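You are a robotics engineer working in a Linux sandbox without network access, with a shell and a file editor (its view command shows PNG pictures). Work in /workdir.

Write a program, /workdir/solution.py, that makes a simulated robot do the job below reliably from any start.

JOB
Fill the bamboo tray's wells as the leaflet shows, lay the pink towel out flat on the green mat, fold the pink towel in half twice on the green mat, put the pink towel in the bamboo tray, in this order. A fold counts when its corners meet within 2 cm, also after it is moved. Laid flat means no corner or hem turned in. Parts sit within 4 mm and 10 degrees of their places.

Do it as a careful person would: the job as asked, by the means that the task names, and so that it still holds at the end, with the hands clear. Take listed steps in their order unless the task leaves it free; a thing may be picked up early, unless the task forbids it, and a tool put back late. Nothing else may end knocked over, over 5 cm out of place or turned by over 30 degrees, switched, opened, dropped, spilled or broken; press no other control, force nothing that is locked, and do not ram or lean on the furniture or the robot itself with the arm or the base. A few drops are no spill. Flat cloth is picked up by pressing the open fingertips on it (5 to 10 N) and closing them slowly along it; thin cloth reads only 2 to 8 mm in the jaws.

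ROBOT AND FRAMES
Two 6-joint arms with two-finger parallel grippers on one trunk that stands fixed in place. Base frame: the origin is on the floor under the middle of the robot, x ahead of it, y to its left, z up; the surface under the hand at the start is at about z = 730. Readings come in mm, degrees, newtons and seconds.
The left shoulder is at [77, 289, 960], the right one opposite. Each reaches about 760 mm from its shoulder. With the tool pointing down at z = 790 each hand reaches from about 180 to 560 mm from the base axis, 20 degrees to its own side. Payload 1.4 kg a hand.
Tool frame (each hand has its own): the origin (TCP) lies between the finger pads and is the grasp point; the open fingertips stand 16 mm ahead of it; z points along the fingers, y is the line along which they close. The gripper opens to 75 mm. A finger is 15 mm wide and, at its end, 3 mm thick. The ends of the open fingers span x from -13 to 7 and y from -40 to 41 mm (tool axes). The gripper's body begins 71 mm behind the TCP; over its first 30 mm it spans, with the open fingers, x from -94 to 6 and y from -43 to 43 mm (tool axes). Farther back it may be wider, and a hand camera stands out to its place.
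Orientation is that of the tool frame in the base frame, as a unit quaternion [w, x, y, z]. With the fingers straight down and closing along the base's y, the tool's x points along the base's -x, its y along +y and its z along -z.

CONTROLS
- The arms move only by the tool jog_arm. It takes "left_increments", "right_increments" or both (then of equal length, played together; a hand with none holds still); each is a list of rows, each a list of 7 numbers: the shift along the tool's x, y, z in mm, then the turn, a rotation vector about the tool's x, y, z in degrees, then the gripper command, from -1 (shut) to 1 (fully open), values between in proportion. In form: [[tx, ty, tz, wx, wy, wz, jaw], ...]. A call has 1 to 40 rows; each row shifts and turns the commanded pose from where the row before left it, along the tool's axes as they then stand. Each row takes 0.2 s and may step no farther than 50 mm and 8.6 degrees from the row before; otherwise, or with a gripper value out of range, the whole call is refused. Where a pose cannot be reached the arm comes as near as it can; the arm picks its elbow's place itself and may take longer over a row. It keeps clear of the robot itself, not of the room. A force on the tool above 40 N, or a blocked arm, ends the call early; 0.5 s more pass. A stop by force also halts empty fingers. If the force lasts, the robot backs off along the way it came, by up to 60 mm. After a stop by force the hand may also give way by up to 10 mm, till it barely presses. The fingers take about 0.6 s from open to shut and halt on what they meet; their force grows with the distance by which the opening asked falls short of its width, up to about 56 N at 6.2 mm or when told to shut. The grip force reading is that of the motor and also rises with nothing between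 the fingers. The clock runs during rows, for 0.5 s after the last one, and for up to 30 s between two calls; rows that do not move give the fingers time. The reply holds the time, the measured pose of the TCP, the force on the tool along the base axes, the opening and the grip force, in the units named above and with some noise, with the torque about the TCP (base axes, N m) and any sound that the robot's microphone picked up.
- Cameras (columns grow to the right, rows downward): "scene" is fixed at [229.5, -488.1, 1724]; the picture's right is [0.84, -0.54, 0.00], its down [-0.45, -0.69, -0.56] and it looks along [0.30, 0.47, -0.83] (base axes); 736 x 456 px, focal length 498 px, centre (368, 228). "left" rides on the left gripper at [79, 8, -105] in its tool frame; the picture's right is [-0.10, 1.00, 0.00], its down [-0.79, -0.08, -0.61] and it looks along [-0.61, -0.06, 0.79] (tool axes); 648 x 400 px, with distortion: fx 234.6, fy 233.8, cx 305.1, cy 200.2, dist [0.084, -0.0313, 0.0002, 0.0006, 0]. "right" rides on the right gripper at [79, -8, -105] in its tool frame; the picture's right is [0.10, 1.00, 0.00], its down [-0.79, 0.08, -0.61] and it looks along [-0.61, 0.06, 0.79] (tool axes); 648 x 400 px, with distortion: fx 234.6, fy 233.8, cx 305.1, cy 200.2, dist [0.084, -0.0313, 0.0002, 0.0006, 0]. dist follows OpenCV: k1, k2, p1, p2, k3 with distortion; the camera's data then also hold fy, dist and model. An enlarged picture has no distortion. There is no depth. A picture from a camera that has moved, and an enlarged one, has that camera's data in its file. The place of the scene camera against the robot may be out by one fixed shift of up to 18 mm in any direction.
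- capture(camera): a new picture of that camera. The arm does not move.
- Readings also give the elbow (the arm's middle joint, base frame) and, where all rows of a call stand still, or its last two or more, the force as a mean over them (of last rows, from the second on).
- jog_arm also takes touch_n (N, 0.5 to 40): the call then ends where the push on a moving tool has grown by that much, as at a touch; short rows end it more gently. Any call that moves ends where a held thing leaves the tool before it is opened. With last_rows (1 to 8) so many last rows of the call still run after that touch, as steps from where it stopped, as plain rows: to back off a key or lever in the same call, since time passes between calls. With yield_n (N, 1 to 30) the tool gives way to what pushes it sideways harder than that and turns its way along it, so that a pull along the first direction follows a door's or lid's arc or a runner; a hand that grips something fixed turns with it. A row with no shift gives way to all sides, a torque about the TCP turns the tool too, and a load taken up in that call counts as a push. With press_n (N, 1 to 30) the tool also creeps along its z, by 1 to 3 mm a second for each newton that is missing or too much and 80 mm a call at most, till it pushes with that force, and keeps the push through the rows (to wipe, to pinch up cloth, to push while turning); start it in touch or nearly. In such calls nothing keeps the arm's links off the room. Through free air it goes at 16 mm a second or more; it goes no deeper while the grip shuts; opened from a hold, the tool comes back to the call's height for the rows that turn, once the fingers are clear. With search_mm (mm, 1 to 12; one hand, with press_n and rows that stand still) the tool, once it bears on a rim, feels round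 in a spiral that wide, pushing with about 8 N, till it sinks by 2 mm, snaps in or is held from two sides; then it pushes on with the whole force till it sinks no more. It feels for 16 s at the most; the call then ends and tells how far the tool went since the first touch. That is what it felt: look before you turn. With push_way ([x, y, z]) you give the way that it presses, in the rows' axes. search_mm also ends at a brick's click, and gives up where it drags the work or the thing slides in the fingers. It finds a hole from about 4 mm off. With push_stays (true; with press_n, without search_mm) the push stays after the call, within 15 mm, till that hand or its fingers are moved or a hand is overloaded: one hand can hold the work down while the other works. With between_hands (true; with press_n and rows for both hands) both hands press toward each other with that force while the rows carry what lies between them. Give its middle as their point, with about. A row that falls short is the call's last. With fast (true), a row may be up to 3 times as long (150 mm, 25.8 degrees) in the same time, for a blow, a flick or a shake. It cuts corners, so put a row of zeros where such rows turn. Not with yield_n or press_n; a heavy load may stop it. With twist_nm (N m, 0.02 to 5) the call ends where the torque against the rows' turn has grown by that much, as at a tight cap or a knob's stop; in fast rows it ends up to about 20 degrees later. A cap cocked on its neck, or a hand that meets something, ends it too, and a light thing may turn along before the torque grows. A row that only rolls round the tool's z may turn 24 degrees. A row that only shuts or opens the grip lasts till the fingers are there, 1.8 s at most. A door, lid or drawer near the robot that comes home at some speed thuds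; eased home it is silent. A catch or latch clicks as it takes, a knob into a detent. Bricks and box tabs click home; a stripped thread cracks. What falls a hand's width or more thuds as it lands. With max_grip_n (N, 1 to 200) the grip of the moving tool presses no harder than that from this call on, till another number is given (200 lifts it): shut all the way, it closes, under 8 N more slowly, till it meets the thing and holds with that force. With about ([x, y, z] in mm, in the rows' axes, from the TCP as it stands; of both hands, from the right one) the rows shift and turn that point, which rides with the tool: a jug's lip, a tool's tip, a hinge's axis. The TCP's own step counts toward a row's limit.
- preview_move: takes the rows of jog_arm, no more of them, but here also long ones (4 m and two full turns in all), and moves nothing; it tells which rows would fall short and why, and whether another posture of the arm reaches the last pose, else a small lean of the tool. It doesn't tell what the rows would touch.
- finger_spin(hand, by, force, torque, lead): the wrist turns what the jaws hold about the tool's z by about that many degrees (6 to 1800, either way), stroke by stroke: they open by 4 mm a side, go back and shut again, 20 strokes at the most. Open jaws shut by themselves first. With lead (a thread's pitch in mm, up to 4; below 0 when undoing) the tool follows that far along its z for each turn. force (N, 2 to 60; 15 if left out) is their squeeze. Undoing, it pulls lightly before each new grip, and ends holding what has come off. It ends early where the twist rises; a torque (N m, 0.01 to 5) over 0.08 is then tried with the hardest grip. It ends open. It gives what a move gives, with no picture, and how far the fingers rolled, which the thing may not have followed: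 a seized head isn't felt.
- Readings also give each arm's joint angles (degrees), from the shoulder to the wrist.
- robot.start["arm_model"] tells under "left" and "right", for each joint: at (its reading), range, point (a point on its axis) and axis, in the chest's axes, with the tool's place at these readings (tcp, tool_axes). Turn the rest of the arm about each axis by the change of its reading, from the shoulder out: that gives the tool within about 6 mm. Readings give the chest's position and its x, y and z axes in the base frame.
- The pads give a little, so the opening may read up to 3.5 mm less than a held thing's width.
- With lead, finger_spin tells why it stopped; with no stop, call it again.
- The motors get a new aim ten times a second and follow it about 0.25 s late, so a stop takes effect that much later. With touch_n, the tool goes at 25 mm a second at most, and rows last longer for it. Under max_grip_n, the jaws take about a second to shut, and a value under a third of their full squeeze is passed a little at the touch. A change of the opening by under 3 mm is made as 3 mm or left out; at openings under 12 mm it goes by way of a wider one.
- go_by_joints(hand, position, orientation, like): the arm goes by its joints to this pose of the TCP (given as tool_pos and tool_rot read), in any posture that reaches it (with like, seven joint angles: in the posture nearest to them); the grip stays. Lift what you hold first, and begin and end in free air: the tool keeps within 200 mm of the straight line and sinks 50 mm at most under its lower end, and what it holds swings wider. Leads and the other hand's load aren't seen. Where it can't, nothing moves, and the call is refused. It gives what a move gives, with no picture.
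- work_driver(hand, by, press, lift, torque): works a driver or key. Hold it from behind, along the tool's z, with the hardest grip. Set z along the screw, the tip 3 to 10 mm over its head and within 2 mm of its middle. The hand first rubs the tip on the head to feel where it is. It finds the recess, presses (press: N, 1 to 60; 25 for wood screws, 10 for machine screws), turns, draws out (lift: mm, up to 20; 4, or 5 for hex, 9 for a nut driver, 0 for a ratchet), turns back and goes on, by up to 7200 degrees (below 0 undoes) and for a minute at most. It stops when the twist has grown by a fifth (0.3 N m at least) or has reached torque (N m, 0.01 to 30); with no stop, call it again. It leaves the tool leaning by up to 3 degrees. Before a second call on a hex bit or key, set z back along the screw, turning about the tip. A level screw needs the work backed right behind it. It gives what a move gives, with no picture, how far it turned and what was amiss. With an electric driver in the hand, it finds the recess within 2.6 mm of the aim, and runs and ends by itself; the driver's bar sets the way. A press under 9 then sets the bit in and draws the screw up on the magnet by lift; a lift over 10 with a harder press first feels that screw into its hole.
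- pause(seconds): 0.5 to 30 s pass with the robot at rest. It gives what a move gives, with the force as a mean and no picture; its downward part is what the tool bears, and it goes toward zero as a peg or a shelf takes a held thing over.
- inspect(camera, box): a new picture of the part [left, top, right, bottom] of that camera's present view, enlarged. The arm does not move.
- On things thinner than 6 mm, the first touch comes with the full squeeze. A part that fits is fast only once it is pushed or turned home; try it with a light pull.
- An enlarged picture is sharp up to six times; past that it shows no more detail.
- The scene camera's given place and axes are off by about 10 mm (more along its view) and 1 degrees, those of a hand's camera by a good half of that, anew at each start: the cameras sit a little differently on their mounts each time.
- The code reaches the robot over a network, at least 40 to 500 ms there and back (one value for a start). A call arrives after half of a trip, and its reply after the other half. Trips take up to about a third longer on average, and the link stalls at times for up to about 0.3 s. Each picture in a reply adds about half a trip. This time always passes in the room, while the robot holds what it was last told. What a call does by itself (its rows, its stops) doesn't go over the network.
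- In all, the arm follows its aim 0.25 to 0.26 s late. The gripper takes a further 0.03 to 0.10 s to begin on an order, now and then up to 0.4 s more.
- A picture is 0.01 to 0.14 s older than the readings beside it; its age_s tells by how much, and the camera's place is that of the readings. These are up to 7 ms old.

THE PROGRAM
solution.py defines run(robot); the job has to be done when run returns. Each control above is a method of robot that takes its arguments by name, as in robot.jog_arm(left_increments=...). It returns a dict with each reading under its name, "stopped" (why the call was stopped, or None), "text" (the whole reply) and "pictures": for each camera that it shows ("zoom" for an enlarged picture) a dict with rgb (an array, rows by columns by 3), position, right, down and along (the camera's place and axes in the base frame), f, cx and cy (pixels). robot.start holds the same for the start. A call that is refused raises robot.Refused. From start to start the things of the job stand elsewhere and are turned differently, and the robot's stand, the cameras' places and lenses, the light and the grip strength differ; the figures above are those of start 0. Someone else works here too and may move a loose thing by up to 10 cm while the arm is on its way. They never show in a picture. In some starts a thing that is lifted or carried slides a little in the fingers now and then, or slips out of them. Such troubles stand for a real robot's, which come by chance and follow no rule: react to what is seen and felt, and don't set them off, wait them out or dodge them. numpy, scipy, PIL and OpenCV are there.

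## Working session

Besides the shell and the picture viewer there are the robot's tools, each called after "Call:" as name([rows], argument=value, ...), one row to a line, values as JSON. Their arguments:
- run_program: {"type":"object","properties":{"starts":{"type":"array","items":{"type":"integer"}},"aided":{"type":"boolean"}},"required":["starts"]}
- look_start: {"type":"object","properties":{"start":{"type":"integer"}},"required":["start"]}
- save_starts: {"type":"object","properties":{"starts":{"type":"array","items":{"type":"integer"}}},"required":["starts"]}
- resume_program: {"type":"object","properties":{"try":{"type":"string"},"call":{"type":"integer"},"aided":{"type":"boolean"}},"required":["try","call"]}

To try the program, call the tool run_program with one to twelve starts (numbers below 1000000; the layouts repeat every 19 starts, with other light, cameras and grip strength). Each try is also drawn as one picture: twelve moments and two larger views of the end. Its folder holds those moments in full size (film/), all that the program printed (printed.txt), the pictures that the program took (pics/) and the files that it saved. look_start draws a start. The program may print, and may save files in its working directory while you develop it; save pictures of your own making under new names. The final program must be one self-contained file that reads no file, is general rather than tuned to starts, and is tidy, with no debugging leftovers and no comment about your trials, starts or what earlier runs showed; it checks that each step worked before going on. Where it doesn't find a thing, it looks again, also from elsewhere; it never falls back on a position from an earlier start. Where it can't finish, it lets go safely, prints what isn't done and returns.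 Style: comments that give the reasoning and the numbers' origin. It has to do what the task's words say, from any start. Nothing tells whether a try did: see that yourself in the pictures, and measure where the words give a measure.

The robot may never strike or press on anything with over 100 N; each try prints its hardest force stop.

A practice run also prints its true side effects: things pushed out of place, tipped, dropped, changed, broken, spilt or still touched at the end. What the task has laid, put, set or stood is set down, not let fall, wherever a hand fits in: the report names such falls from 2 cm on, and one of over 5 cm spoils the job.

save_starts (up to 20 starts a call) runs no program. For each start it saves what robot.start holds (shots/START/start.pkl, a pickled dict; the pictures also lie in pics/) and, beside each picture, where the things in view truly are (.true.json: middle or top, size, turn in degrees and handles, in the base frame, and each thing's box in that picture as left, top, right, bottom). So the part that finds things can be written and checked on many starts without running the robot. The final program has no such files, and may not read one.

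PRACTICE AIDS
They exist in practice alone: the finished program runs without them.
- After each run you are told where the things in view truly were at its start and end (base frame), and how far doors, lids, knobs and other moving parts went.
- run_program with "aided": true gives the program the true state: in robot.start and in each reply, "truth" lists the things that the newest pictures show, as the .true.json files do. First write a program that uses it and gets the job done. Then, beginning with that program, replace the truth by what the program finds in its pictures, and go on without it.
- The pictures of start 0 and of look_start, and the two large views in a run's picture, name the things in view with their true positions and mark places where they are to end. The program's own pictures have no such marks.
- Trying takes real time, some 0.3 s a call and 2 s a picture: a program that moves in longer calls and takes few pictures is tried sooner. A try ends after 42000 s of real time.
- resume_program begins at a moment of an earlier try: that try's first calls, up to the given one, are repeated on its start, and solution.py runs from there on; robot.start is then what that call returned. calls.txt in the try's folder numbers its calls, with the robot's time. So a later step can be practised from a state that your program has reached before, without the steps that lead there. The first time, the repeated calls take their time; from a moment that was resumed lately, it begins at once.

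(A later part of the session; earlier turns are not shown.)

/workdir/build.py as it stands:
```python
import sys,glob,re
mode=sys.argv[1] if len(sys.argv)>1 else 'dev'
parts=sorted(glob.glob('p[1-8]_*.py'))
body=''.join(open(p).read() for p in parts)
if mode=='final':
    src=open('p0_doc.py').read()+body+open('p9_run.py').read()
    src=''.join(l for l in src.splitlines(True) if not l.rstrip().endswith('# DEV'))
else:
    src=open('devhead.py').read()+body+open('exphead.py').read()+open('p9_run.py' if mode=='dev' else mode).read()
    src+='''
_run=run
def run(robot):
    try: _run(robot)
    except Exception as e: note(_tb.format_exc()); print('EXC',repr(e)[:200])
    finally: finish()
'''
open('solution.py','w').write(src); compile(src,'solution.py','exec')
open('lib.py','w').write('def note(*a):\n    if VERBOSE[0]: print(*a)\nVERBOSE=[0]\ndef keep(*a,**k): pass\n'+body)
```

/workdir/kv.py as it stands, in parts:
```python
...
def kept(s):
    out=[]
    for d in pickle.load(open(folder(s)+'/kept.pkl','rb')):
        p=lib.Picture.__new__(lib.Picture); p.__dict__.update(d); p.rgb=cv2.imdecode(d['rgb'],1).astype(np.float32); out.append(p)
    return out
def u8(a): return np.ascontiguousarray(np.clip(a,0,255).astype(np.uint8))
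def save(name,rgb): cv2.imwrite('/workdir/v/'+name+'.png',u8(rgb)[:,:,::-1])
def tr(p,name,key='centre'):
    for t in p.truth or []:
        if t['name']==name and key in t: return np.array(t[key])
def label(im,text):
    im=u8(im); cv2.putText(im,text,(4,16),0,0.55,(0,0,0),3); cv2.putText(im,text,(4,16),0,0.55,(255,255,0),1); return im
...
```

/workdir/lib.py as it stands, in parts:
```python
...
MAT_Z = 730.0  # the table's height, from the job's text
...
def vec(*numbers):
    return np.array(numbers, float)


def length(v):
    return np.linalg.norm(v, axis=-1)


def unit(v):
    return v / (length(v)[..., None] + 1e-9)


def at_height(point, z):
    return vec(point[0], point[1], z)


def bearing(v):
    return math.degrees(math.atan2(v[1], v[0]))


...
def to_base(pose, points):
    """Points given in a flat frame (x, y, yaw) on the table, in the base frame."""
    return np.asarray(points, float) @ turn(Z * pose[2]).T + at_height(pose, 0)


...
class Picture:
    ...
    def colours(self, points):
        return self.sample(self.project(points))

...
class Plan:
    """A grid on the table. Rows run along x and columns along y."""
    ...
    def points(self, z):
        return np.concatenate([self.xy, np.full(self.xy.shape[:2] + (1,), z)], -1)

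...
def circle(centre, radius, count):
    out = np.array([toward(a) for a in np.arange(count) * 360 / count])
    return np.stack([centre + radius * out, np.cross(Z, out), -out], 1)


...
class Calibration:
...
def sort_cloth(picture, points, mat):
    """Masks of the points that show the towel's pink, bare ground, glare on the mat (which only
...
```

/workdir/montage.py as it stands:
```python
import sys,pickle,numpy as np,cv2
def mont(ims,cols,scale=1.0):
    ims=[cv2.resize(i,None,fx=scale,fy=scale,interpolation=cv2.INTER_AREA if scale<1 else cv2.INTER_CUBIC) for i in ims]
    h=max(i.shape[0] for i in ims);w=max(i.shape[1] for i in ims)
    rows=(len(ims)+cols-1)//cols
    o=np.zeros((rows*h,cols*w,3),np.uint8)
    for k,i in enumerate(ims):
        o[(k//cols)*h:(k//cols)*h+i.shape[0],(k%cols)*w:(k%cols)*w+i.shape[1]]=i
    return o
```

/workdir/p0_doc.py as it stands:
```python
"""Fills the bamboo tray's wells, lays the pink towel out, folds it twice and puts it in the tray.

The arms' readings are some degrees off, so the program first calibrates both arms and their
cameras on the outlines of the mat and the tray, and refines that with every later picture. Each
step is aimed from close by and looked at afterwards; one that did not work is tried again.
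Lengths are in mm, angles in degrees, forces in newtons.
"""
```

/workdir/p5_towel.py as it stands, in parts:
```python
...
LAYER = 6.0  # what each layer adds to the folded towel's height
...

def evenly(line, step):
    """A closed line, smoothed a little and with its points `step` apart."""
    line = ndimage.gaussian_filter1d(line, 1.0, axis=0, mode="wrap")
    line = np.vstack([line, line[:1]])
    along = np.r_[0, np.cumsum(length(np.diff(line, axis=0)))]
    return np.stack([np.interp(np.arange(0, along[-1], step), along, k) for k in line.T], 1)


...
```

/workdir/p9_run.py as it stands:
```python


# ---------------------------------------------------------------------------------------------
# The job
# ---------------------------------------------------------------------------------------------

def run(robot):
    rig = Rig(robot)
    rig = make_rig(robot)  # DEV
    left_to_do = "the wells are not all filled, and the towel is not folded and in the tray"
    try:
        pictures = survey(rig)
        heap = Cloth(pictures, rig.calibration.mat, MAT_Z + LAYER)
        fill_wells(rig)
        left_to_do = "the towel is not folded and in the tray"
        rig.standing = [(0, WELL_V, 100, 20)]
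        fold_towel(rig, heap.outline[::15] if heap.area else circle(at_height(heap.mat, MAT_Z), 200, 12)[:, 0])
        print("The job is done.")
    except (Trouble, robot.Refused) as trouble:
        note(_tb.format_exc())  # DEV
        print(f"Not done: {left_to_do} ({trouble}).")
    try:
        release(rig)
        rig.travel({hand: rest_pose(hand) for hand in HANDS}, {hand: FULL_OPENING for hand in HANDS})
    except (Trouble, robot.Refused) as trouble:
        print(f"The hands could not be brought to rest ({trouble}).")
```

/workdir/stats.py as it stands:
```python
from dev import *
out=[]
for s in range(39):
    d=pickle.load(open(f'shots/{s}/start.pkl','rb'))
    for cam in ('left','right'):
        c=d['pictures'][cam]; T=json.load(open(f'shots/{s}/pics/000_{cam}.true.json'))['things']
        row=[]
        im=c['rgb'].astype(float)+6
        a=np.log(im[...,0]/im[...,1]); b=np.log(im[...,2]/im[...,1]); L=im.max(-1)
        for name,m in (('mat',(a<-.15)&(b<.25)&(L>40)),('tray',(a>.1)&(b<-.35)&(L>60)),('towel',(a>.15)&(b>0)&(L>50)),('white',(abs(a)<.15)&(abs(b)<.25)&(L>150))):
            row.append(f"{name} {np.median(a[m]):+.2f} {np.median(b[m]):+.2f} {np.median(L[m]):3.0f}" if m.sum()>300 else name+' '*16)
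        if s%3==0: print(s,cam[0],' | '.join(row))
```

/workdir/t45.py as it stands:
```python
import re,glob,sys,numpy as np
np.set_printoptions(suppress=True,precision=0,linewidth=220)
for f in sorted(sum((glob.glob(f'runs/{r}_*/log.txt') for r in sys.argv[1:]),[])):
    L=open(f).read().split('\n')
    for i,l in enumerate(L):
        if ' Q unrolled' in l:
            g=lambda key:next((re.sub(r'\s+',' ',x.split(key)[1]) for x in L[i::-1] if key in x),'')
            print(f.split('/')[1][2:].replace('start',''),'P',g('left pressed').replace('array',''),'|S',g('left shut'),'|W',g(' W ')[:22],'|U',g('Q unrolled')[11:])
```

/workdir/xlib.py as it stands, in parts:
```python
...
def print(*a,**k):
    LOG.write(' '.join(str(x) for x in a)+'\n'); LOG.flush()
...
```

```bash
cd /workdir
python build.py dev; cat > t47.py <<'E'
import kv,cv2,numpy as np,glob,re,pickle,lib
from lib import *
from montage import mont
np.set_printoptions(suppress=True,precision=1,linewidth=200)
ims=[]
for f in sorted(glob.glob('runs/082_*')+glob.glob('runs/093_*')+glob.glob('runs/094_*')):
    K=kv.kept(f.split('/')[1]); L=open(f+'/log.txt').read().split('\n')
    d=[i for i,p in enumerate(K) if p.tag=='down']
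    if not d: continue
    i=max(j for j in range(d[0]) if K[j].tag=='above'); ab=K[i]; lk=K[max(j for j in range(i) if K[j].tag=='look')]
    mat=lk.state[Calibration.MAT]; 
    C=to_base(mat,kv.tr(ab,'pink towel','own_corners')-at_height(kv.tr(ab,'green mat','top'),0))
    A=ab.tool[1]; hem=unit(at_height(-A[:,0],0)); along=np.cross(Z,hem); t=at_height(ab.tip,MAT_Z)
    pts=Plan(t[:2]-90,t[:2]+90,0.5).points(MAT_Z+5)
    pink,bare,glare,_=sort_cloth(lk,pts,mat)
    q=pts[ndimage.binary_opening((pink|glare)&~bare,np.ones((3,3)))]-t
    ks=np.argsort(length(C-t))[:2]; ks=ks[np.argsort(C[ks,2])]
    print(f[5:],'hem at',[round(float((q[abs(q@hem-b)<6]@along).min()),1) for b in(-40,-20,0,20,40)],'side',[round(float((q[abs(q@along-b)<6]@hem).min()),1) for b in(-15,10,40)],'true',[vec((C[k]-t)@along,(C[k]-t)@hem) for k in ks])
    v=kv.u8(lk.colours(pts))
    for k in ks: cv2.circle(v,tuple(int(x) for x in ((C[k][:2]-t[:2]+90)*2)[::-1]),2,(0,0,255),-1)
    cv2.circle(v,(180,180),3,(255,255,0),-1); ims.append(kv.label(cv2.resize(v[::-1,::-1],(230,230)),f[6:]))
kv.save('a',mont(ims,6))
E
python t47.py
```

```text
093_start2 hem at [-36.8, -35.5, -33.7, -32.3, -31.5] side [-59.9, -63.2, -66.9] true [array([-34.9, -43.3]), array([-31.3, -50.5])]
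093_start4 hem at [-37.5, -36.2, -34.6, -33.0, -32.2] side [-61.4, -65.0, -69.1] true [array([-36.3, -50. ]), array([-29.8, -55.6])]
093_start5 hem at [-36.0, -34.5, -33.1, -32.0, -31.8] side [-59.8, -62.3, -65.5] true [array([-35. , -46.1]), array([-30.1, -54.2])]
093_start6 hem at [-41.3, -39.4, -37.0, -34.6, -33.2] side [-59.0, -63.7, -67.8] true [array([-40.3, -45.4]), array([-36.7, -50.7])]
093_start9 hem at [-35.5, -34.5, -34.4, -32.4, -31.8] side [-60.8, -63.7, -67.0] true [array([-35.1, -50.9]), array([-31.9, -55.8])]
094_start0 hem at [-36.5, -35.4, -34.7, -34.0, -32.4] side [-59.2, -63.6, -69.1] true [array([-37. , -48.9]), array([-31.1, -55.1])]
094_start10 hem at [-30.2, -30.2, -30.6, -31.1, -31.4] side [-58.2, -60.2, -63.0] true [array([-29., -47.]), array([-25., -51.])]
094_start11 hem at [-35.4, -34.9, -34.7, -34.4, -34.0] side [-58.3, -60.6, -63.4] true [array([-35.7, -48.8]), array([-27.7, -54.8])]
094_start14 hem at [-33.1, -33.2, -33.6, -33.4, -33.6] side [-58.8, -59.0, -59.8] true [array([-32. , -45.1]), array([-17.7, -57.8])]
094_start7 hem at [-34.8, -34.9, -34.5, -33.7, -33.2] side [-58.1, -61.4, -64.2] true [array([-34.3, -42.8]), array([-27.4, -52.9])]
094_start8 hem at [-35.8, -35.9, -35.9, -35.2, -34.2] side [-58.1, -61.6, -64.9] true [array([-25.8, -52.3]), array([-34. , -37.8])]
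```

View /workdir/v/a.png

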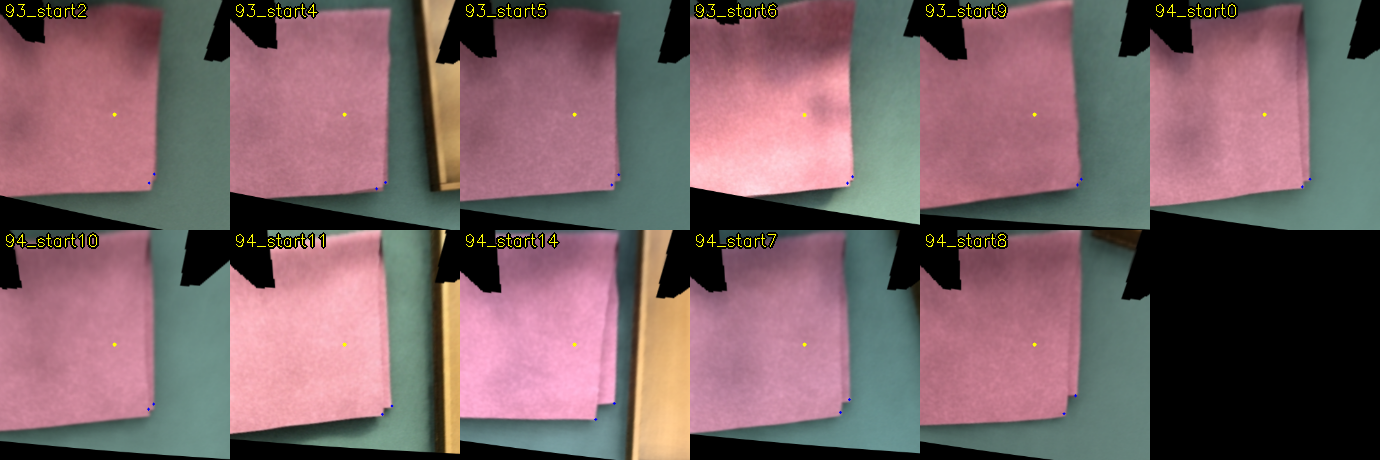

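```bash
cd /workdir && nproc; for f in runs/093_* runs/094_*; do echo $f $(grep 'real time' $f/log.txt) $(stat -c %y $f/log.txt | cut -c12-19) $(stat -c %y $f/solution.py | cut -c12-19); done; cat exp.py; sed -n 1,144p p1_base.py | grep -nE '^def |^[A-Z_]+ ?=' ; grep -nE '^def |^class |^    def |^[A-Z_, ]+ ?=' p2_see.py
```

```text
2
runs/093_start0 #129 224s real time 211.5 17:56:38 17:53:06
runs/093_start2 #320 586s real time 1127.2 18:11:54 17:53:06
runs/093_start4 #317 538s real time 1014.7 18:10:01 17:53:06
runs/093_start5 #337 633s real time 1127.7 18:11:54 17:53:06
runs/093_start6 #320 541s real time 1001.6 18:09:48 17:53:06
runs/093_start9 #322 538s real time 1074.3 18:11:01 17:53:06
runs/094_start0 #386 756s real time 1029.3 18:42:23 18:25:13
runs/094_start10 #418 681s real time 996.4 18:41:50 18:25:13
runs/094_start11 #388 689s real time 965.1 18:41:19 18:25:13
runs/094_start14 #341 581s real time 853.7 18:39:28 18:25:13
runs/094_start7 #447 776s real time 1147.8 18:44:22 18:25:13
runs/094_start8 #325 665s real time 956.2 18:41:10 18:25:13
def run(robot):
    rig=make_rig(robot); pictures=survey(rig); heap=Cloth(pictures,rig.calibration.mat,MAT_Z+LAYER)
    fold_towel(rig,heap.outline[::15],stop=3,moves=7)
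14:HANDS = ("left", "right")
16:MAT_Z = 730.0  # the table's height, from the job's text
17:TIP_AHEAD = 16.0  # the fingertips stand this far ahead of the TCP, from the job's text
24:def vec(*numbers):
28:def length(v):
32:def unit(v):
36:def at_height(point, z):
40:def bearing(v):
44:def toward(angle):
48:def wrap(angle, period=360.0):
52:def ramp(x, zero, one):
57:def turn(rotation_vector):
61:def turn_vector(rotation):
67:def from_quaternion(q):
72:def attitude(heading, pitch=0.0, roll=0.0):
78:def leaning(rotation, way, angle):
83:def to_base(pose, points):
88:def from_base(pose, points):
96:ARM_BASE = {"left": vec(60, 300, 960), "right": vec(60, -300, 960)}
99:WRIST_TO_TCP = vec(44, 0, 166.2)
100:CAMERA_AT = {"left": vec(79, 8, -105), "right": vec(79, -8, -105)}
103:JOINT_LOW = vec(-135, -80, 26, -85, -80, -113)
104:JOINT_HIGH = vec(135, 110, 160, 85, 80, 113)
107:def forward(hand, q):
118:def inverse(hand, place, axes):
136:def joint_room(q):
141:def behind_beam(points, eye):
8:FINGER_HULL = np.array([(8, -2, 18), (8, 6, 18), (-13, 6, 18), (8, -3, -71), (-94, -3, -71),
10:BODY_HULL = np.array([(x, y, z) for x in (-94, 12) for y in (-62, 62) for z in (-62, -100)], float)
13:class Picture:
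16:    def __init__(self, data, hand=None):
26:    def project(self, points):
36:    def rays(self, pixels):
45:    def on_level(self, pixels, z):
50:    def holds(self, pixels, margin=2):
53:    def sample(self, pixels):
58:    def colours(self, points):
61:    def hand_mask(self, opening):
71:def chroma(rgb):
79:def is_mat(rgb):
84:def is_wood(rgb):
89:def is_pale(rgb):
94:def is_pink(rgb):
100:def gain(brighter, darker):
104:def mat_border(inside, outside):
108:def is_woody(rgb):
114:def tray_border(inside, outside):
118:def well_border(inside, outside):
123:def find_borders(picture, pixels, normals, reach, border):
139:def outline_normals(picture, outline):
148:class Plan:
151:    def __init__(self, low, high, cell):
156:    def points(self, z):
159:    def view(self, picture, z):
162:    def share(self, pictures, z, tests):
169:    def best_placement(self, layers, radius, yaws):
186:def in_box(u, v, half_u, half_v):
195:MAT_HALF = (300.0, 440.0)
196:TRAY_HALF = (100.0, 165.0)
197:TRAY_FLOOR_Z, TRAY_RIM_Z, RACK_Z = 735.0, 749.0, 755.5  # the rack is the strip with the wells
198:WELL_FLOOR_Z = 738.0
199:RACK_FROM_V, WELL_V = 107.0, 136.0
200:WELL_U = (-77.5, -37.5, 2.5, 42.5, 80.7)
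201:WELL_RADIUS, SQUARE_WELL_HALF = 16.8, 13.5
202:LEAFLET_HALF = 210.0
205:def straight(start, end, inward, spacing):
212:def circle(centre, radius, count):
217:def mat_outline():
224:def tray_outline(eye):
237:def wells_outline(numbers):
245:def placed(outline, pose):
251:TABLE = Plan((60, -800), (1000, 800), 5)  # all that the arms could reach, and the mat beyond it
254:def largest_part(mask):
259:def find_mat(pictures, yaws):
266:    def within(u, v):
269:    def around(u, v):
272:    def edge(u, v):
278:def find_tray(pictures):
284:    def within(u, v):
287:    def around(u, v):
296:def find_leaflet(pictures):
309:def find_fingertips(pictures):
332:class Calibration:
335:    SPREAD = vec(1, 1, 1, 1.2, 2, 3, 7, 7, 12, 0.6, 0.6, 0.6, 0.1, 0.12, 0.15, 0.25, 0.25, 0.25)
336:    FIRST = {"left": 0, "right": 18}
337:    MAT, TRAY = slice(36, 39), slice(39, 42)
339:    TIPS = np.array([(7.0, -39.0, 15.0), (7.0, 39.0, 15.0)])
341:    def __init__(self, start):
354:    def mat(self):
358:    def tray(self):
361:    def offsets(self, hand, state=None):
365:    def camera_in_tool(self, hand, state=None):
370:    def take(self, data, hand):
379:    def pose(self, picture, state=None):
386:    def forget(self, part, spread, value=None):
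393:    def loosen_tray(self, distance=0.7):
397:    def _slopes(self, picture, state, measure):
412:    def fit_fingertips(self, picture, tips):
429:    def _edges(self, picture, state, widest):
459:    def observe(self, *pictures):
```

```bash
cd /workdir && for s in 0 10 11; do echo == $s; ./lg 094_start$s 'SHEET [01] |TOWEL seen' 190 | cut -d' ' -f3- | sed 's/\[\[.*\]\]//' | paste - - | cut -c1-260| head -7; done
```

```text
== 0
SHEET 0 area 34 L [192. 235.] W [190. 187.] gaps [24. 33. 26. 10.] wav 38.2 mid [480. 227.] dir 173	TOWEL seen  0.3 top 801.0 sides [133, 89, 289, 128] [221, 221]
SHEET 0 area 65 L [275. 365.] W [185. 234.] gaps [ 7.  4.  6. 10.] wav 21.3 mid [383.  58.] dir 41	TOWEL seen  0.57 top 769.0 sides [225, 210, 341, 255] [428, 249]
SHEET 0 area 112 L [415. 380.] W [275. 273.] gaps [3. 3. 1. 8.] wav 17.8 mid [446. 149.] dir 88	TOWEL seen  0.97 top 758.0 sides [417, 272, 374, 272] [467, 491]
SHEET 0 area 113 L [402. 418.] W [277. 278.] gaps [4. 4. 5. 4.] wav 4.5 mid [426. 145.] dir 90	TOWEL seen  0.98 top 740.0 sides [401, 273, 417, 273] [493, 489]
SHEET 1 area 60 L [410. 407.] W [138. 143.] gaps [1. 1. 2. 2.] wav 15.1 mid [390. 143.] dir 89	TOWEL seen  0.5 top 752.0 sides [415, 9, 417, 17] [421, 411]
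TOWEL seen  0.26 top 768.0 sides [15, 14, 27, 17] [28, 20]	TOWEL seen  0.28 top 766.0 sides [22, 31, 50, 17] [48, 26]
TOWEL seen  0.28 top 767.0 sides [22, 36, 54, 17] [53, 26]	TOWEL seen  0.26 top 783.0 sides [23, 30, 45, 19] [50, 24]
== 10
SHEET 0 area 36 L [245. 238.] W [ 61. 133.] gaps [ 2. 11.  0.  2.] wav 28.0 mid [488. 266.] dir -177	TOWEL seen  0.31 top 802.0 sides [132, 99, 293, 125] [229, 217]
SHEET 0 area 55 L [274. 387.] W [120. 231.] gaps [ 1.  2.  1. 15.] wav 18.3 mid [376.  69.] dir 55	TOWEL seen  0.48 top 773.0 sides [184, 217, 383, 238] [401, 236]
SHEET 0 area 60 L [358. 391.] W [ 48. 234.] gaps [ 3. 10.  7. 16.] wav 38.7 mid [383.  51.] dir 60	TOWEL seen  0.52 top 773.0 sides [185, 222, 393, 240] [407, 243]
SHEET 0 area 114 L [413. 389.] W [280. 273.] gaps [2. 8. 1. 9.] wav 19.9 mid [414. 146.] dir 90	TOWEL seen  0.98 top 757.0 sides [417, 267, 378, 271] [489, 469]
SHEET 0 area 105 L [400. 410.] W [252. 246.] gaps [ 2.  4. 18.  3.] wav 23.0 mid [384. 144.] dir 91	TOWEL seen  0.9 top 756.0 sides [379, 253, 415, 250] [464, 474]
SHEET 0 area 115 L [420. 404.] W [278. 282.] gaps [ 1.  5.  2. 11.] wav 4.4 mid [421. 148.] dir 90	TOWEL seen  0.99 top 741.0 sides [419, 272, 399, 272] [490, 492]
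SHEET 1 area 60 L [418. 407.] W [140. 142.] gaps [4. 1. 1. 5.] wav 3.9 mid [357. 143.] dir 88	TOWEL seen  0.51 top 749.0 sides [416, 6, 417, 13] [420, 413]
== 11
SHEET 0 area 35 L [260. 266.] W [7. 6.] gaps [16. 10. 10.  4.] wav 27.4 mid [514. 249.] dir 38	TOWEL seen  0.3 top 796.0 sides [118, 115, 272, 109] [233, 176]
SHEET 0 area 70 L [274. 378.] W [192. 243.] gaps [ 5.  3.  4. 10.] wav 24.3 mid [376. 112.] dir 44	TOWEL seen  0.62 top 769.0 sides [203, 199, 381, 258] [402, 269]
SHEET 0 area 113 L [394. 403.] W [264. 276.] gaps [16.  6.  1.  5.] wav 13.5 mid [430. 132.] dir 90	TOWEL seen  0.98 top 753.0 sides [361, 238, 407, 278] [498, 421]
SHEET 0 area 115 L [414. 403.] W [278. 277.] gaps [1. 8. 1. 6.] wav 3.5 mid [414. 150.] dir 91	TOWEL seen  0.98 top 741.0 sides [417, 273, 400, 274] [494, 489]
SHEET 1 area 59 L [416. 406.] W [139. 141.] gaps [2. 2. 0. 5.] wav 5.0 mid [366. 146.] dir 90	TOWEL seen  0.51 top 748.0 sides [413, 10, 416, 11] [421, 408]
TOWEL seen  0.26 top 762.0 sides [17, 9, 25, 10] [25, 21]	TOWEL seen  0.28 top 762.0 sides [26, 18, 40, 10] [41, 28]
TOWEL seen  0.28 top 762.0 sides [27, 19, 42, 10] [42, 29]	TOWEL seen  0.28 top 762.0 sides [27, 25, 47, 9] [48, 29]
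```

```bash
cd /workdir && cat > t48.py <<'E'
import kv,cv2,numpy as np,sys
from montage import mont
ims=[]
for r in ('093_start2','093_start4','093_start6'):
    K=kv.kept(r)
    for t in ('end','down','unrolled'):
        p=[p for p in K if p.tag==t][0]; ims.append(kv.label(cv2.resize(p.rgb,(480,296),interpolation=cv2.INTER_AREA),r[4:]+' '+t))
kv.save('a',mont(ims,3))
E
python t48.py
```

```text
(no output)
```

View /workdir/v/a.png

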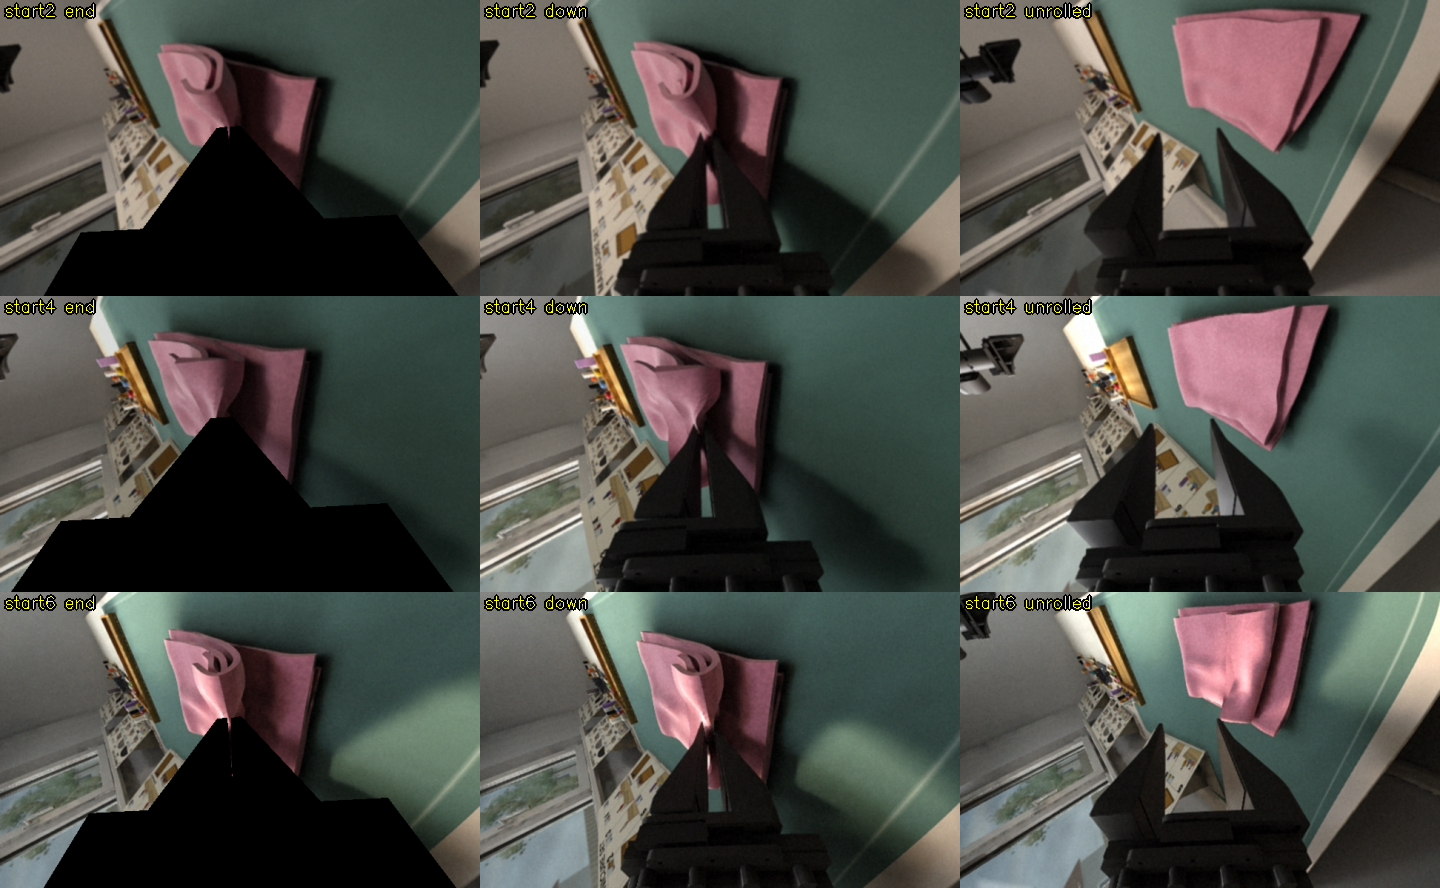

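```bash
cd /workdir && cp p6_cloth.py p6_094.txt && sed -n 1,125p p2_see.py
```

```text
# ---------------------------------------------------------------------------------------------
# Pictures and colours
# ---------------------------------------------------------------------------------------------

# Hulls in tool axes that hold a shut finger and the gripper's body as its own camera sees them.
FINGER_HULL = np.array([(8, -2, 18), (8, 6, 18), (-13, 6, 18), (8, -3, -71), (-94, -3, -71),
                        (8, 35, -60), (-40, 43, -60)], float)
BODY_HULL = np.array([(x, y, z) for x in (-94, 12) for y in (-62, 62) for z in (-62, -100)], float)


class Picture:
    """A picture, with the best known place and axes (right, down, along) of its camera."""

    def __init__(self, data, hand=None):
        self.rgb = cv2.GaussianBlur(np.asarray(data["rgb"], np.float32), (0, 0), 0.6)
        self.focal = vec(data["f"], data.get("fy", data["f"]))
        self.centre = vec(data["cx"], data["cy"])
        self.dist = data.get("dist")
        u, _, vt = np.linalg.svd(np.stack([data["right"], data["down"], data["along"]], 1))
        self.place, self.axes = vec(*data["position"]), u @ vt
        self.hand = hand
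        self.size = vec(self.rgb.shape[1], self.rgb.shape[0])

    def project(self, points):
        """Pixels of the points; what is behind or far beside the camera lands off the picture."""
        local = (points - self.place) @ self.axes
        xy = local[..., :2] / np.maximum(local[..., 2:], 1e-3)
        if self.dist is not None:
            k1, k2 = self.dist[:2]
            r2 = np.minimum((xy**2).sum(-1, keepdims=True), 2.9)  # the polynomial folds beyond
            xy = xy * (1 + k1 * r2 + k2 * r2**2)
        return np.clip(xy * self.focal + self.centre, -1e4, 1e4)

    def rays(self, pixels):
        xy = seen = (np.asarray(pixels, float) - self.centre) / self.focal
        if self.dist is not None:
            k1, k2 = self.dist[:2]
            for _ in range(8):
                r2 = np.minimum((xy**2).sum(-1, keepdims=True), 2.9)
                xy = seen / (1 + k1 * r2 + k2 * r2**2)
        return unit(xy @ self.axes[:, :2].T + self.axes[:, 2])

    def on_level(self, pixels, z):
        """Where the pixels' rays meet the height z."""
        rays = self.rays(pixels)
        return self.place + rays * (z - self.place[2]) / np.minimum(rays[..., 2:], -1e-3)

    def holds(self, pixels, margin=2):
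        return ((pixels > margin) & (pixels < self.size - 1 - margin)).all(-1)

    def sample(self, pixels):
        """Colours at an array of pixels (two leading axes); black off the picture."""
        pixels = pixels.astype(np.float32)
        return cv2.remap(self.rgb, pixels[..., 0], pixels[..., 1], cv2.INTER_LINEAR)

    def colours(self, points):
        return self.sample(self.project(points))

    def hand_mask(self, opening):
        """The pixels that the hand's own fingers and body may cover at this opening."""
        mask = np.zeros(self.rgb.shape[:2], np.uint8)
        finger = FINGER_HULL + Y * opening / 2
        for hull in (finger, finger * (1, -1, 1), BODY_HULL):
            pixels = self.project(self.tool[0] + hull @ self.tool[1].T)
            cv2.fillConvexPoly(mask, cv2.convexHull(np.int32(pixels.round())), 1)
        return mask > 0


def chroma(rgb):
    """ln(R/G), ln(B/G) and brightness. The ratios hardly change with the light: about
    (-0.3, -0.07) on the mat, (0.25, -0.5) on bamboo, (0.4, 0.13) on the towel and (0, -0.06) on
    the table, each give or take 0.08. The 6 added tames the grain in dark places."""
    rgb = rgb + 6
    return np.log(rgb[..., 0] / rgb[..., 1]), np.log(rgb[..., 2] / rgb[..., 1]), rgb.max(-1)


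def is_mat(rgb):
    red, blue, light = chroma(rgb)
    return ramp(red, -0.07, -0.16) * ramp(blue, 0.25, 0.12) * ramp(light, 22, 40)


def is_wood(rgb):
    red, blue, light = chroma(rgb)
    return ramp(red, 0.03, 0.12) * ramp(blue, -0.2, -0.32) * ramp(light, 18, 32)


def is_pale(rgb):
    red, blue, light = chroma(rgb)
    return ramp(abs(red), 0.16, 0.1) * ramp(abs(blue + 0.07), 0.25, 0.17) * ramp(light, 60, 95)


def is_pink(rgb):
    red, blue, light = chroma(rgb)
    return (ramp(red, 0.08, 0.18) * ramp(blue, -0.14, -0.05) * ramp(red - blue, -0.08, 0.02)
            * ramp(light, 22, 36))


def gain(brighter, darker):
    return brighter.sum(-1) / (darker.sum(-1) + 1)


def mat_border(inside, outside):
    return is_mat(inside) * is_pale(outside) * ramp(gain(outside, inside), 1.05, 1.25)


def is_woody(rgb):
    """A laxer is_wood for places known to be on the tray, whose varnish may glare."""
    red, blue, light = chroma(rgb)
    return ramp(red - blue, 0.16, 0.26) * ramp(blue, -0.08, -0.15) * ramp(light, 18, 32)


def tray_border(inside, outside):
    return is_woody(inside) * np.maximum(is_mat(outside), is_pale(outside) * (1 - is_woody(outside)))


def well_border(inside, outside):
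    return (is_woody(outside) * ramp(gain(outside, inside), 1.12, 1.4)
            * ramp(chroma(inside)[1], -0.05, -0.2))


def find_borders(picture, pixels, normals, reach, border):
    """Searches along each outward normal, `reach` pixels either way, for the sharpest step whose
    two sides suit `border`. Gives which were found and how far out, to a part of a pixel."""
```

```bash
cd /workdir && sed -n 1,13p p1_base.py && python - <<'E'
s=open('p5_towel.py').read()
s=s.replace('''def evenly(line, step):''','''def hem_seen(picture, mat, point, outward, spread):
    """Where a picture from close by shows the towel to end `outward` of a point on it, and which
    way is truly outward there. A line is fitted to its edge over `spread` mm to either side; where
    that edge is hidden, the result is None."""
    sideways, aside, steps = np.cross(Z, outward), np.linspace(-spread, spread, 15), np.arange(0, 170, 0.5)
    points = at_height(point, MAT_Z + LAYER - 1) + aside[:, None, None] * sideways + steps[:, None] * outward
    pink, bare, glare, seen = sort_cloth(picture, points, mat)
    cloth, beyond = (ndimage.binary_opening(mask, np.ones((1, 5))) for mask in (pink | glare, bare))
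    ends = (steps * (cloth & (beyond.cumsum(1) == 0))).max(1)
    # Beside the edge there may be 20 mm of deep shadow, but not the hand itself.
    clear = (ends > 0) & (beyond & (steps < ends[:, None] + 20)).any(1)
    if clear.sum() < 8:
        return None
    slope, distance = stats.theilslopes(ends[clear], aside[clear], method="joint")[:2]
    return point + distance * outward, unit(outward - slope * sideways)


def evenly(line, step):''')
open('p5_towel.py','w').write(s)
E
grep -n "^from scipy\|^import" p1_base.py; python -c "import scipy;print(scipy.__version__)"
```

```text
import collections
import itertools
import math

import cv2
import numpy as np
from scipy import ndimage
from scipy.sparse import csgraph

# ---------------------------------------------------------------------------------------------
# Geometry. Millimetres, degrees and newtons; base frame unless a name says otherwise.
# ---------------------------------------------------------------------------------------------

1:import collections
2:import itertools
3:import math
5:import cv2
6:import numpy as np
7:from scipy import ndimage
8:from scipy.sparse import csgraph
1.16.1
```

```bash
cd /workdir && sed -i 's/^from scipy import ndimage$/from scipy import ndimage, stats/' p1_base.py && grep -c "def hem_seen" p5_towel.py && mv stats.py t_stats.py; python build.py dev; cat > t49.py <<'E'
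import kv,cv2,numpy as np,glob,lib
from lib import *
np.set_printoptions(suppress=True,precision=1,linewidth=200)
for f in sorted(glob.glob('runs/093_*')+glob.glob('runs/094_*')):
    K=kv.kept(f.split('/')[1]); d=[p for p in K if p.tag=='end']
    if not d: continue
    p=d[0]; mat=p.state[Calibration.MAT]
    C=to_base(mat,kv.tr(p,'pink towel','own_corners')-at_height(kv.tr(p,'green mat','top'),0)); ks=np.argsort(C[:,2])[:2]
    across=unit(np.cross(unit(at_height(p.tool[1][:,2],0))*-1,Z)); along=np.cross(Z,across)
    c=C[ks[0]]+np.array([3,-4,0])
    h=hem_seen(p,mat,c-18*along+50*across,along,35); s=hem_seen(p,mat,c-18*along+25*across,-across,8)
    if h is None or s is None: print(f,h,s); continue
    A=np.stack([along,across]).T
    print(f[5:],'hem',(h[0]-C[ks[0]])@A,'ang',round(bearing(h[1])-bearing(along),1),'side',(s[0]-C[ks[0]])@A,'L2',(C[ks[1]]-C[ks[0]])@A)
E
python t49.py
```

```text
1
runs/093_start2 None (array([309.9, 310.5, 733. ]), array([-1. ,  0.1, -0. ]))
093_start4 hem [ 3.3 53.2] ang 2.5 side [-21.8 -11.3] L2 [ 1.5 -7.1]
runs/093_start5 None (array([340.4, 307.8, 733. ]), array([-1. ,  0.1, -0. ]))
093_start6 hem [ 2.3 53. ] ang 0.7 side [-22.   -9.5] L2 [-0.1 -8. ]
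runs/093_start9 None (array([297.4, 315.3, 733. ]), array([-1.,  0., -0.]))
runs/094_start0 None (array([315.6, 312.1, 733. ]), array([-1.,  0., -0.]))
094_start10 hem [ 4.1 53.2] ang 2.5 side [-21.9 -12.4] L2 [  2.3 -11.2]
094_start11 hem [ 5.3 53.1] ang 1.9 side [-21.9  -8.9] L2 [ 2.5 -9.2]
094_start14 hem [12.5 53.4] ang 3.3 side [-21.7  -3.6] L2 [ 7.9 -2.4]
094_start7 hem [ 5.8 53.1] ang 2.9 side [-21.9 -16.4] L2 [  2.4 -13.1]
094_start8 hem [ 0.3 52.6] ang -5.7 side [-22.2 -19.6] L2 [  9.2 -13.2]
```

```bash
cd /workdir && cat > t50.py <<'E'
import kv,cv2,numpy as np,glob,lib
from lib import *
from montage import mont
ims=[]
for f in ('093_start2','093_start5','093_start9','094_start0','094_start8'):
    K=kv.kept(f); p=[p for p in K if p.tag=='end'][0]; mat=p.state[Calibration.MAT]
    C=to_base(mat,kv.tr(p,'pink towel','own_corners')-at_height(kv.tr(p,'green mat','top'),0)); c=C[np.argmin(C[:,2])]
    pts=Plan(c[:2]-(30,50),c[:2]+(110,90),0.5).points(735); v=p.colours(pts); m=sort_cloth(p,pts,mat)
    ims.append((kv.u8((v/255)**.5*255),kv.u8(np.dstack([m[0]*255,m[1]*255,m[2]*255]))))
kv.save('a',mont([a for a,b in ims]+[b for a,b in ims],5))
E
python t50.py
```

```text
(no output)
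```

View /workdir/v/a.png

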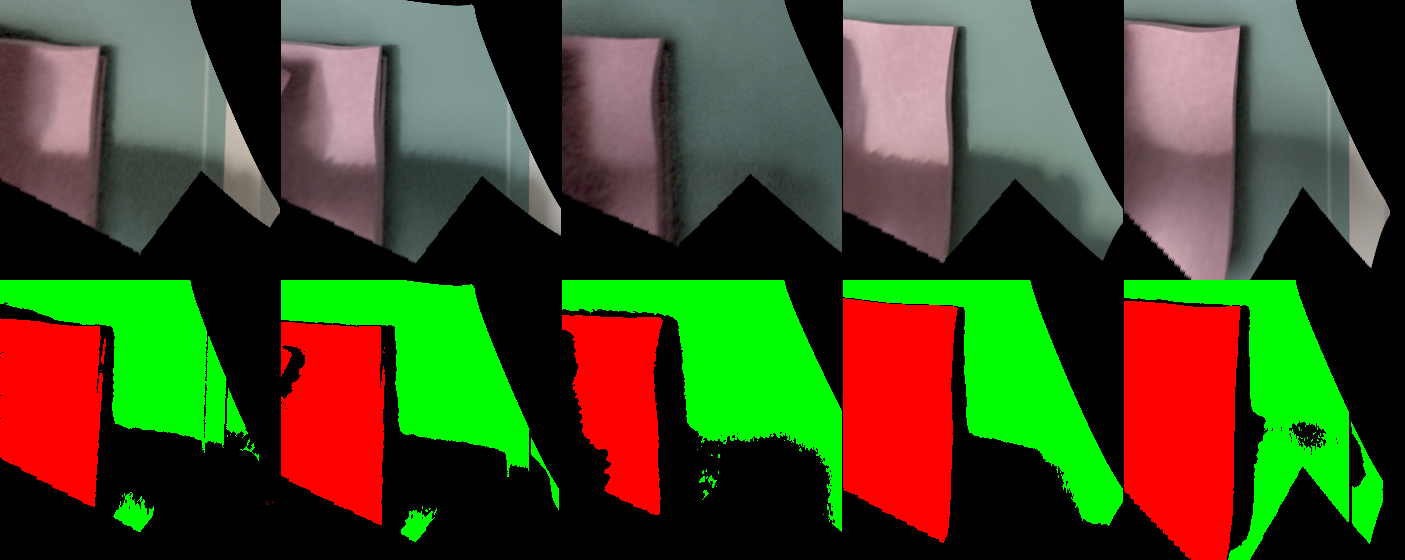

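```bash
cd /workdir && python - <<'E'
s=open('p5_towel.py').read()
s=s.replace('''    # Beside the edge there may be 20 mm of deep shadow, but not the hand itself.
    clear = (ends > 0) & (beyond & (steps < ends[:, None] + 20)).any(1)
''','''    # What follows the edge may be too shadowed to tell, but it must not be the hand itself.
    clear = (ends > 0) & (seen & (abs(steps - ends[:, None] - 6) < 3)).any(1)
''')
open('p5_towel.py','w').write(s)
E
python build.py dev; python t49.py
```

```text
093_start2 hem [ 1.7 53.2] ang 0.0 side [-21.8  -6.7] L2 [-0.1 -7. ]
093_start4 hem [ 3.3 53.2] ang 2.5 side [-21.8 -11.3] L2 [ 1.5 -7.1]
093_start5 hem [ 2.  53.1] ang 1.0 side [-21.9  -6.6] L2 [ 0.8 -7. ]
093_start6 hem [ 2.3 53. ] ang 0.7 side [-22.   -9.5] L2 [-0.1 -8. ]
093_start9 hem [-0.8 53.1] ang 4.3 side [-21.9 -10.4] L2 [-0.2 -8. ]
094_start0 hem [ 6.5 53.2] ang 1.9 side [-21.8 -16.8] L2 [  2.3 -17.1]
094_start10 hem [ 4.1 53.2] ang 2.5 side [-21.9 -12.4] L2 [  2.3 -11.2]
094_start11 hem [ 5.3 53.1] ang 1.9 side [-21.9  -8.9] L2 [ 2.5 -9.2]
094_start14 hem [12.5 53.4] ang 3.3 side [-21.7  -3.6] L2 [ 7.9 -2.4]
094_start7 hem [ 5.8 53.1] ang 2.9 side [-21.9 -16.4] L2 [  2.4 -13.1]
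094_start8 hem [ 0.3 52.6] ang -5.7 side [-22.2 -19.6] L2 [  9.2 -13.2]
```

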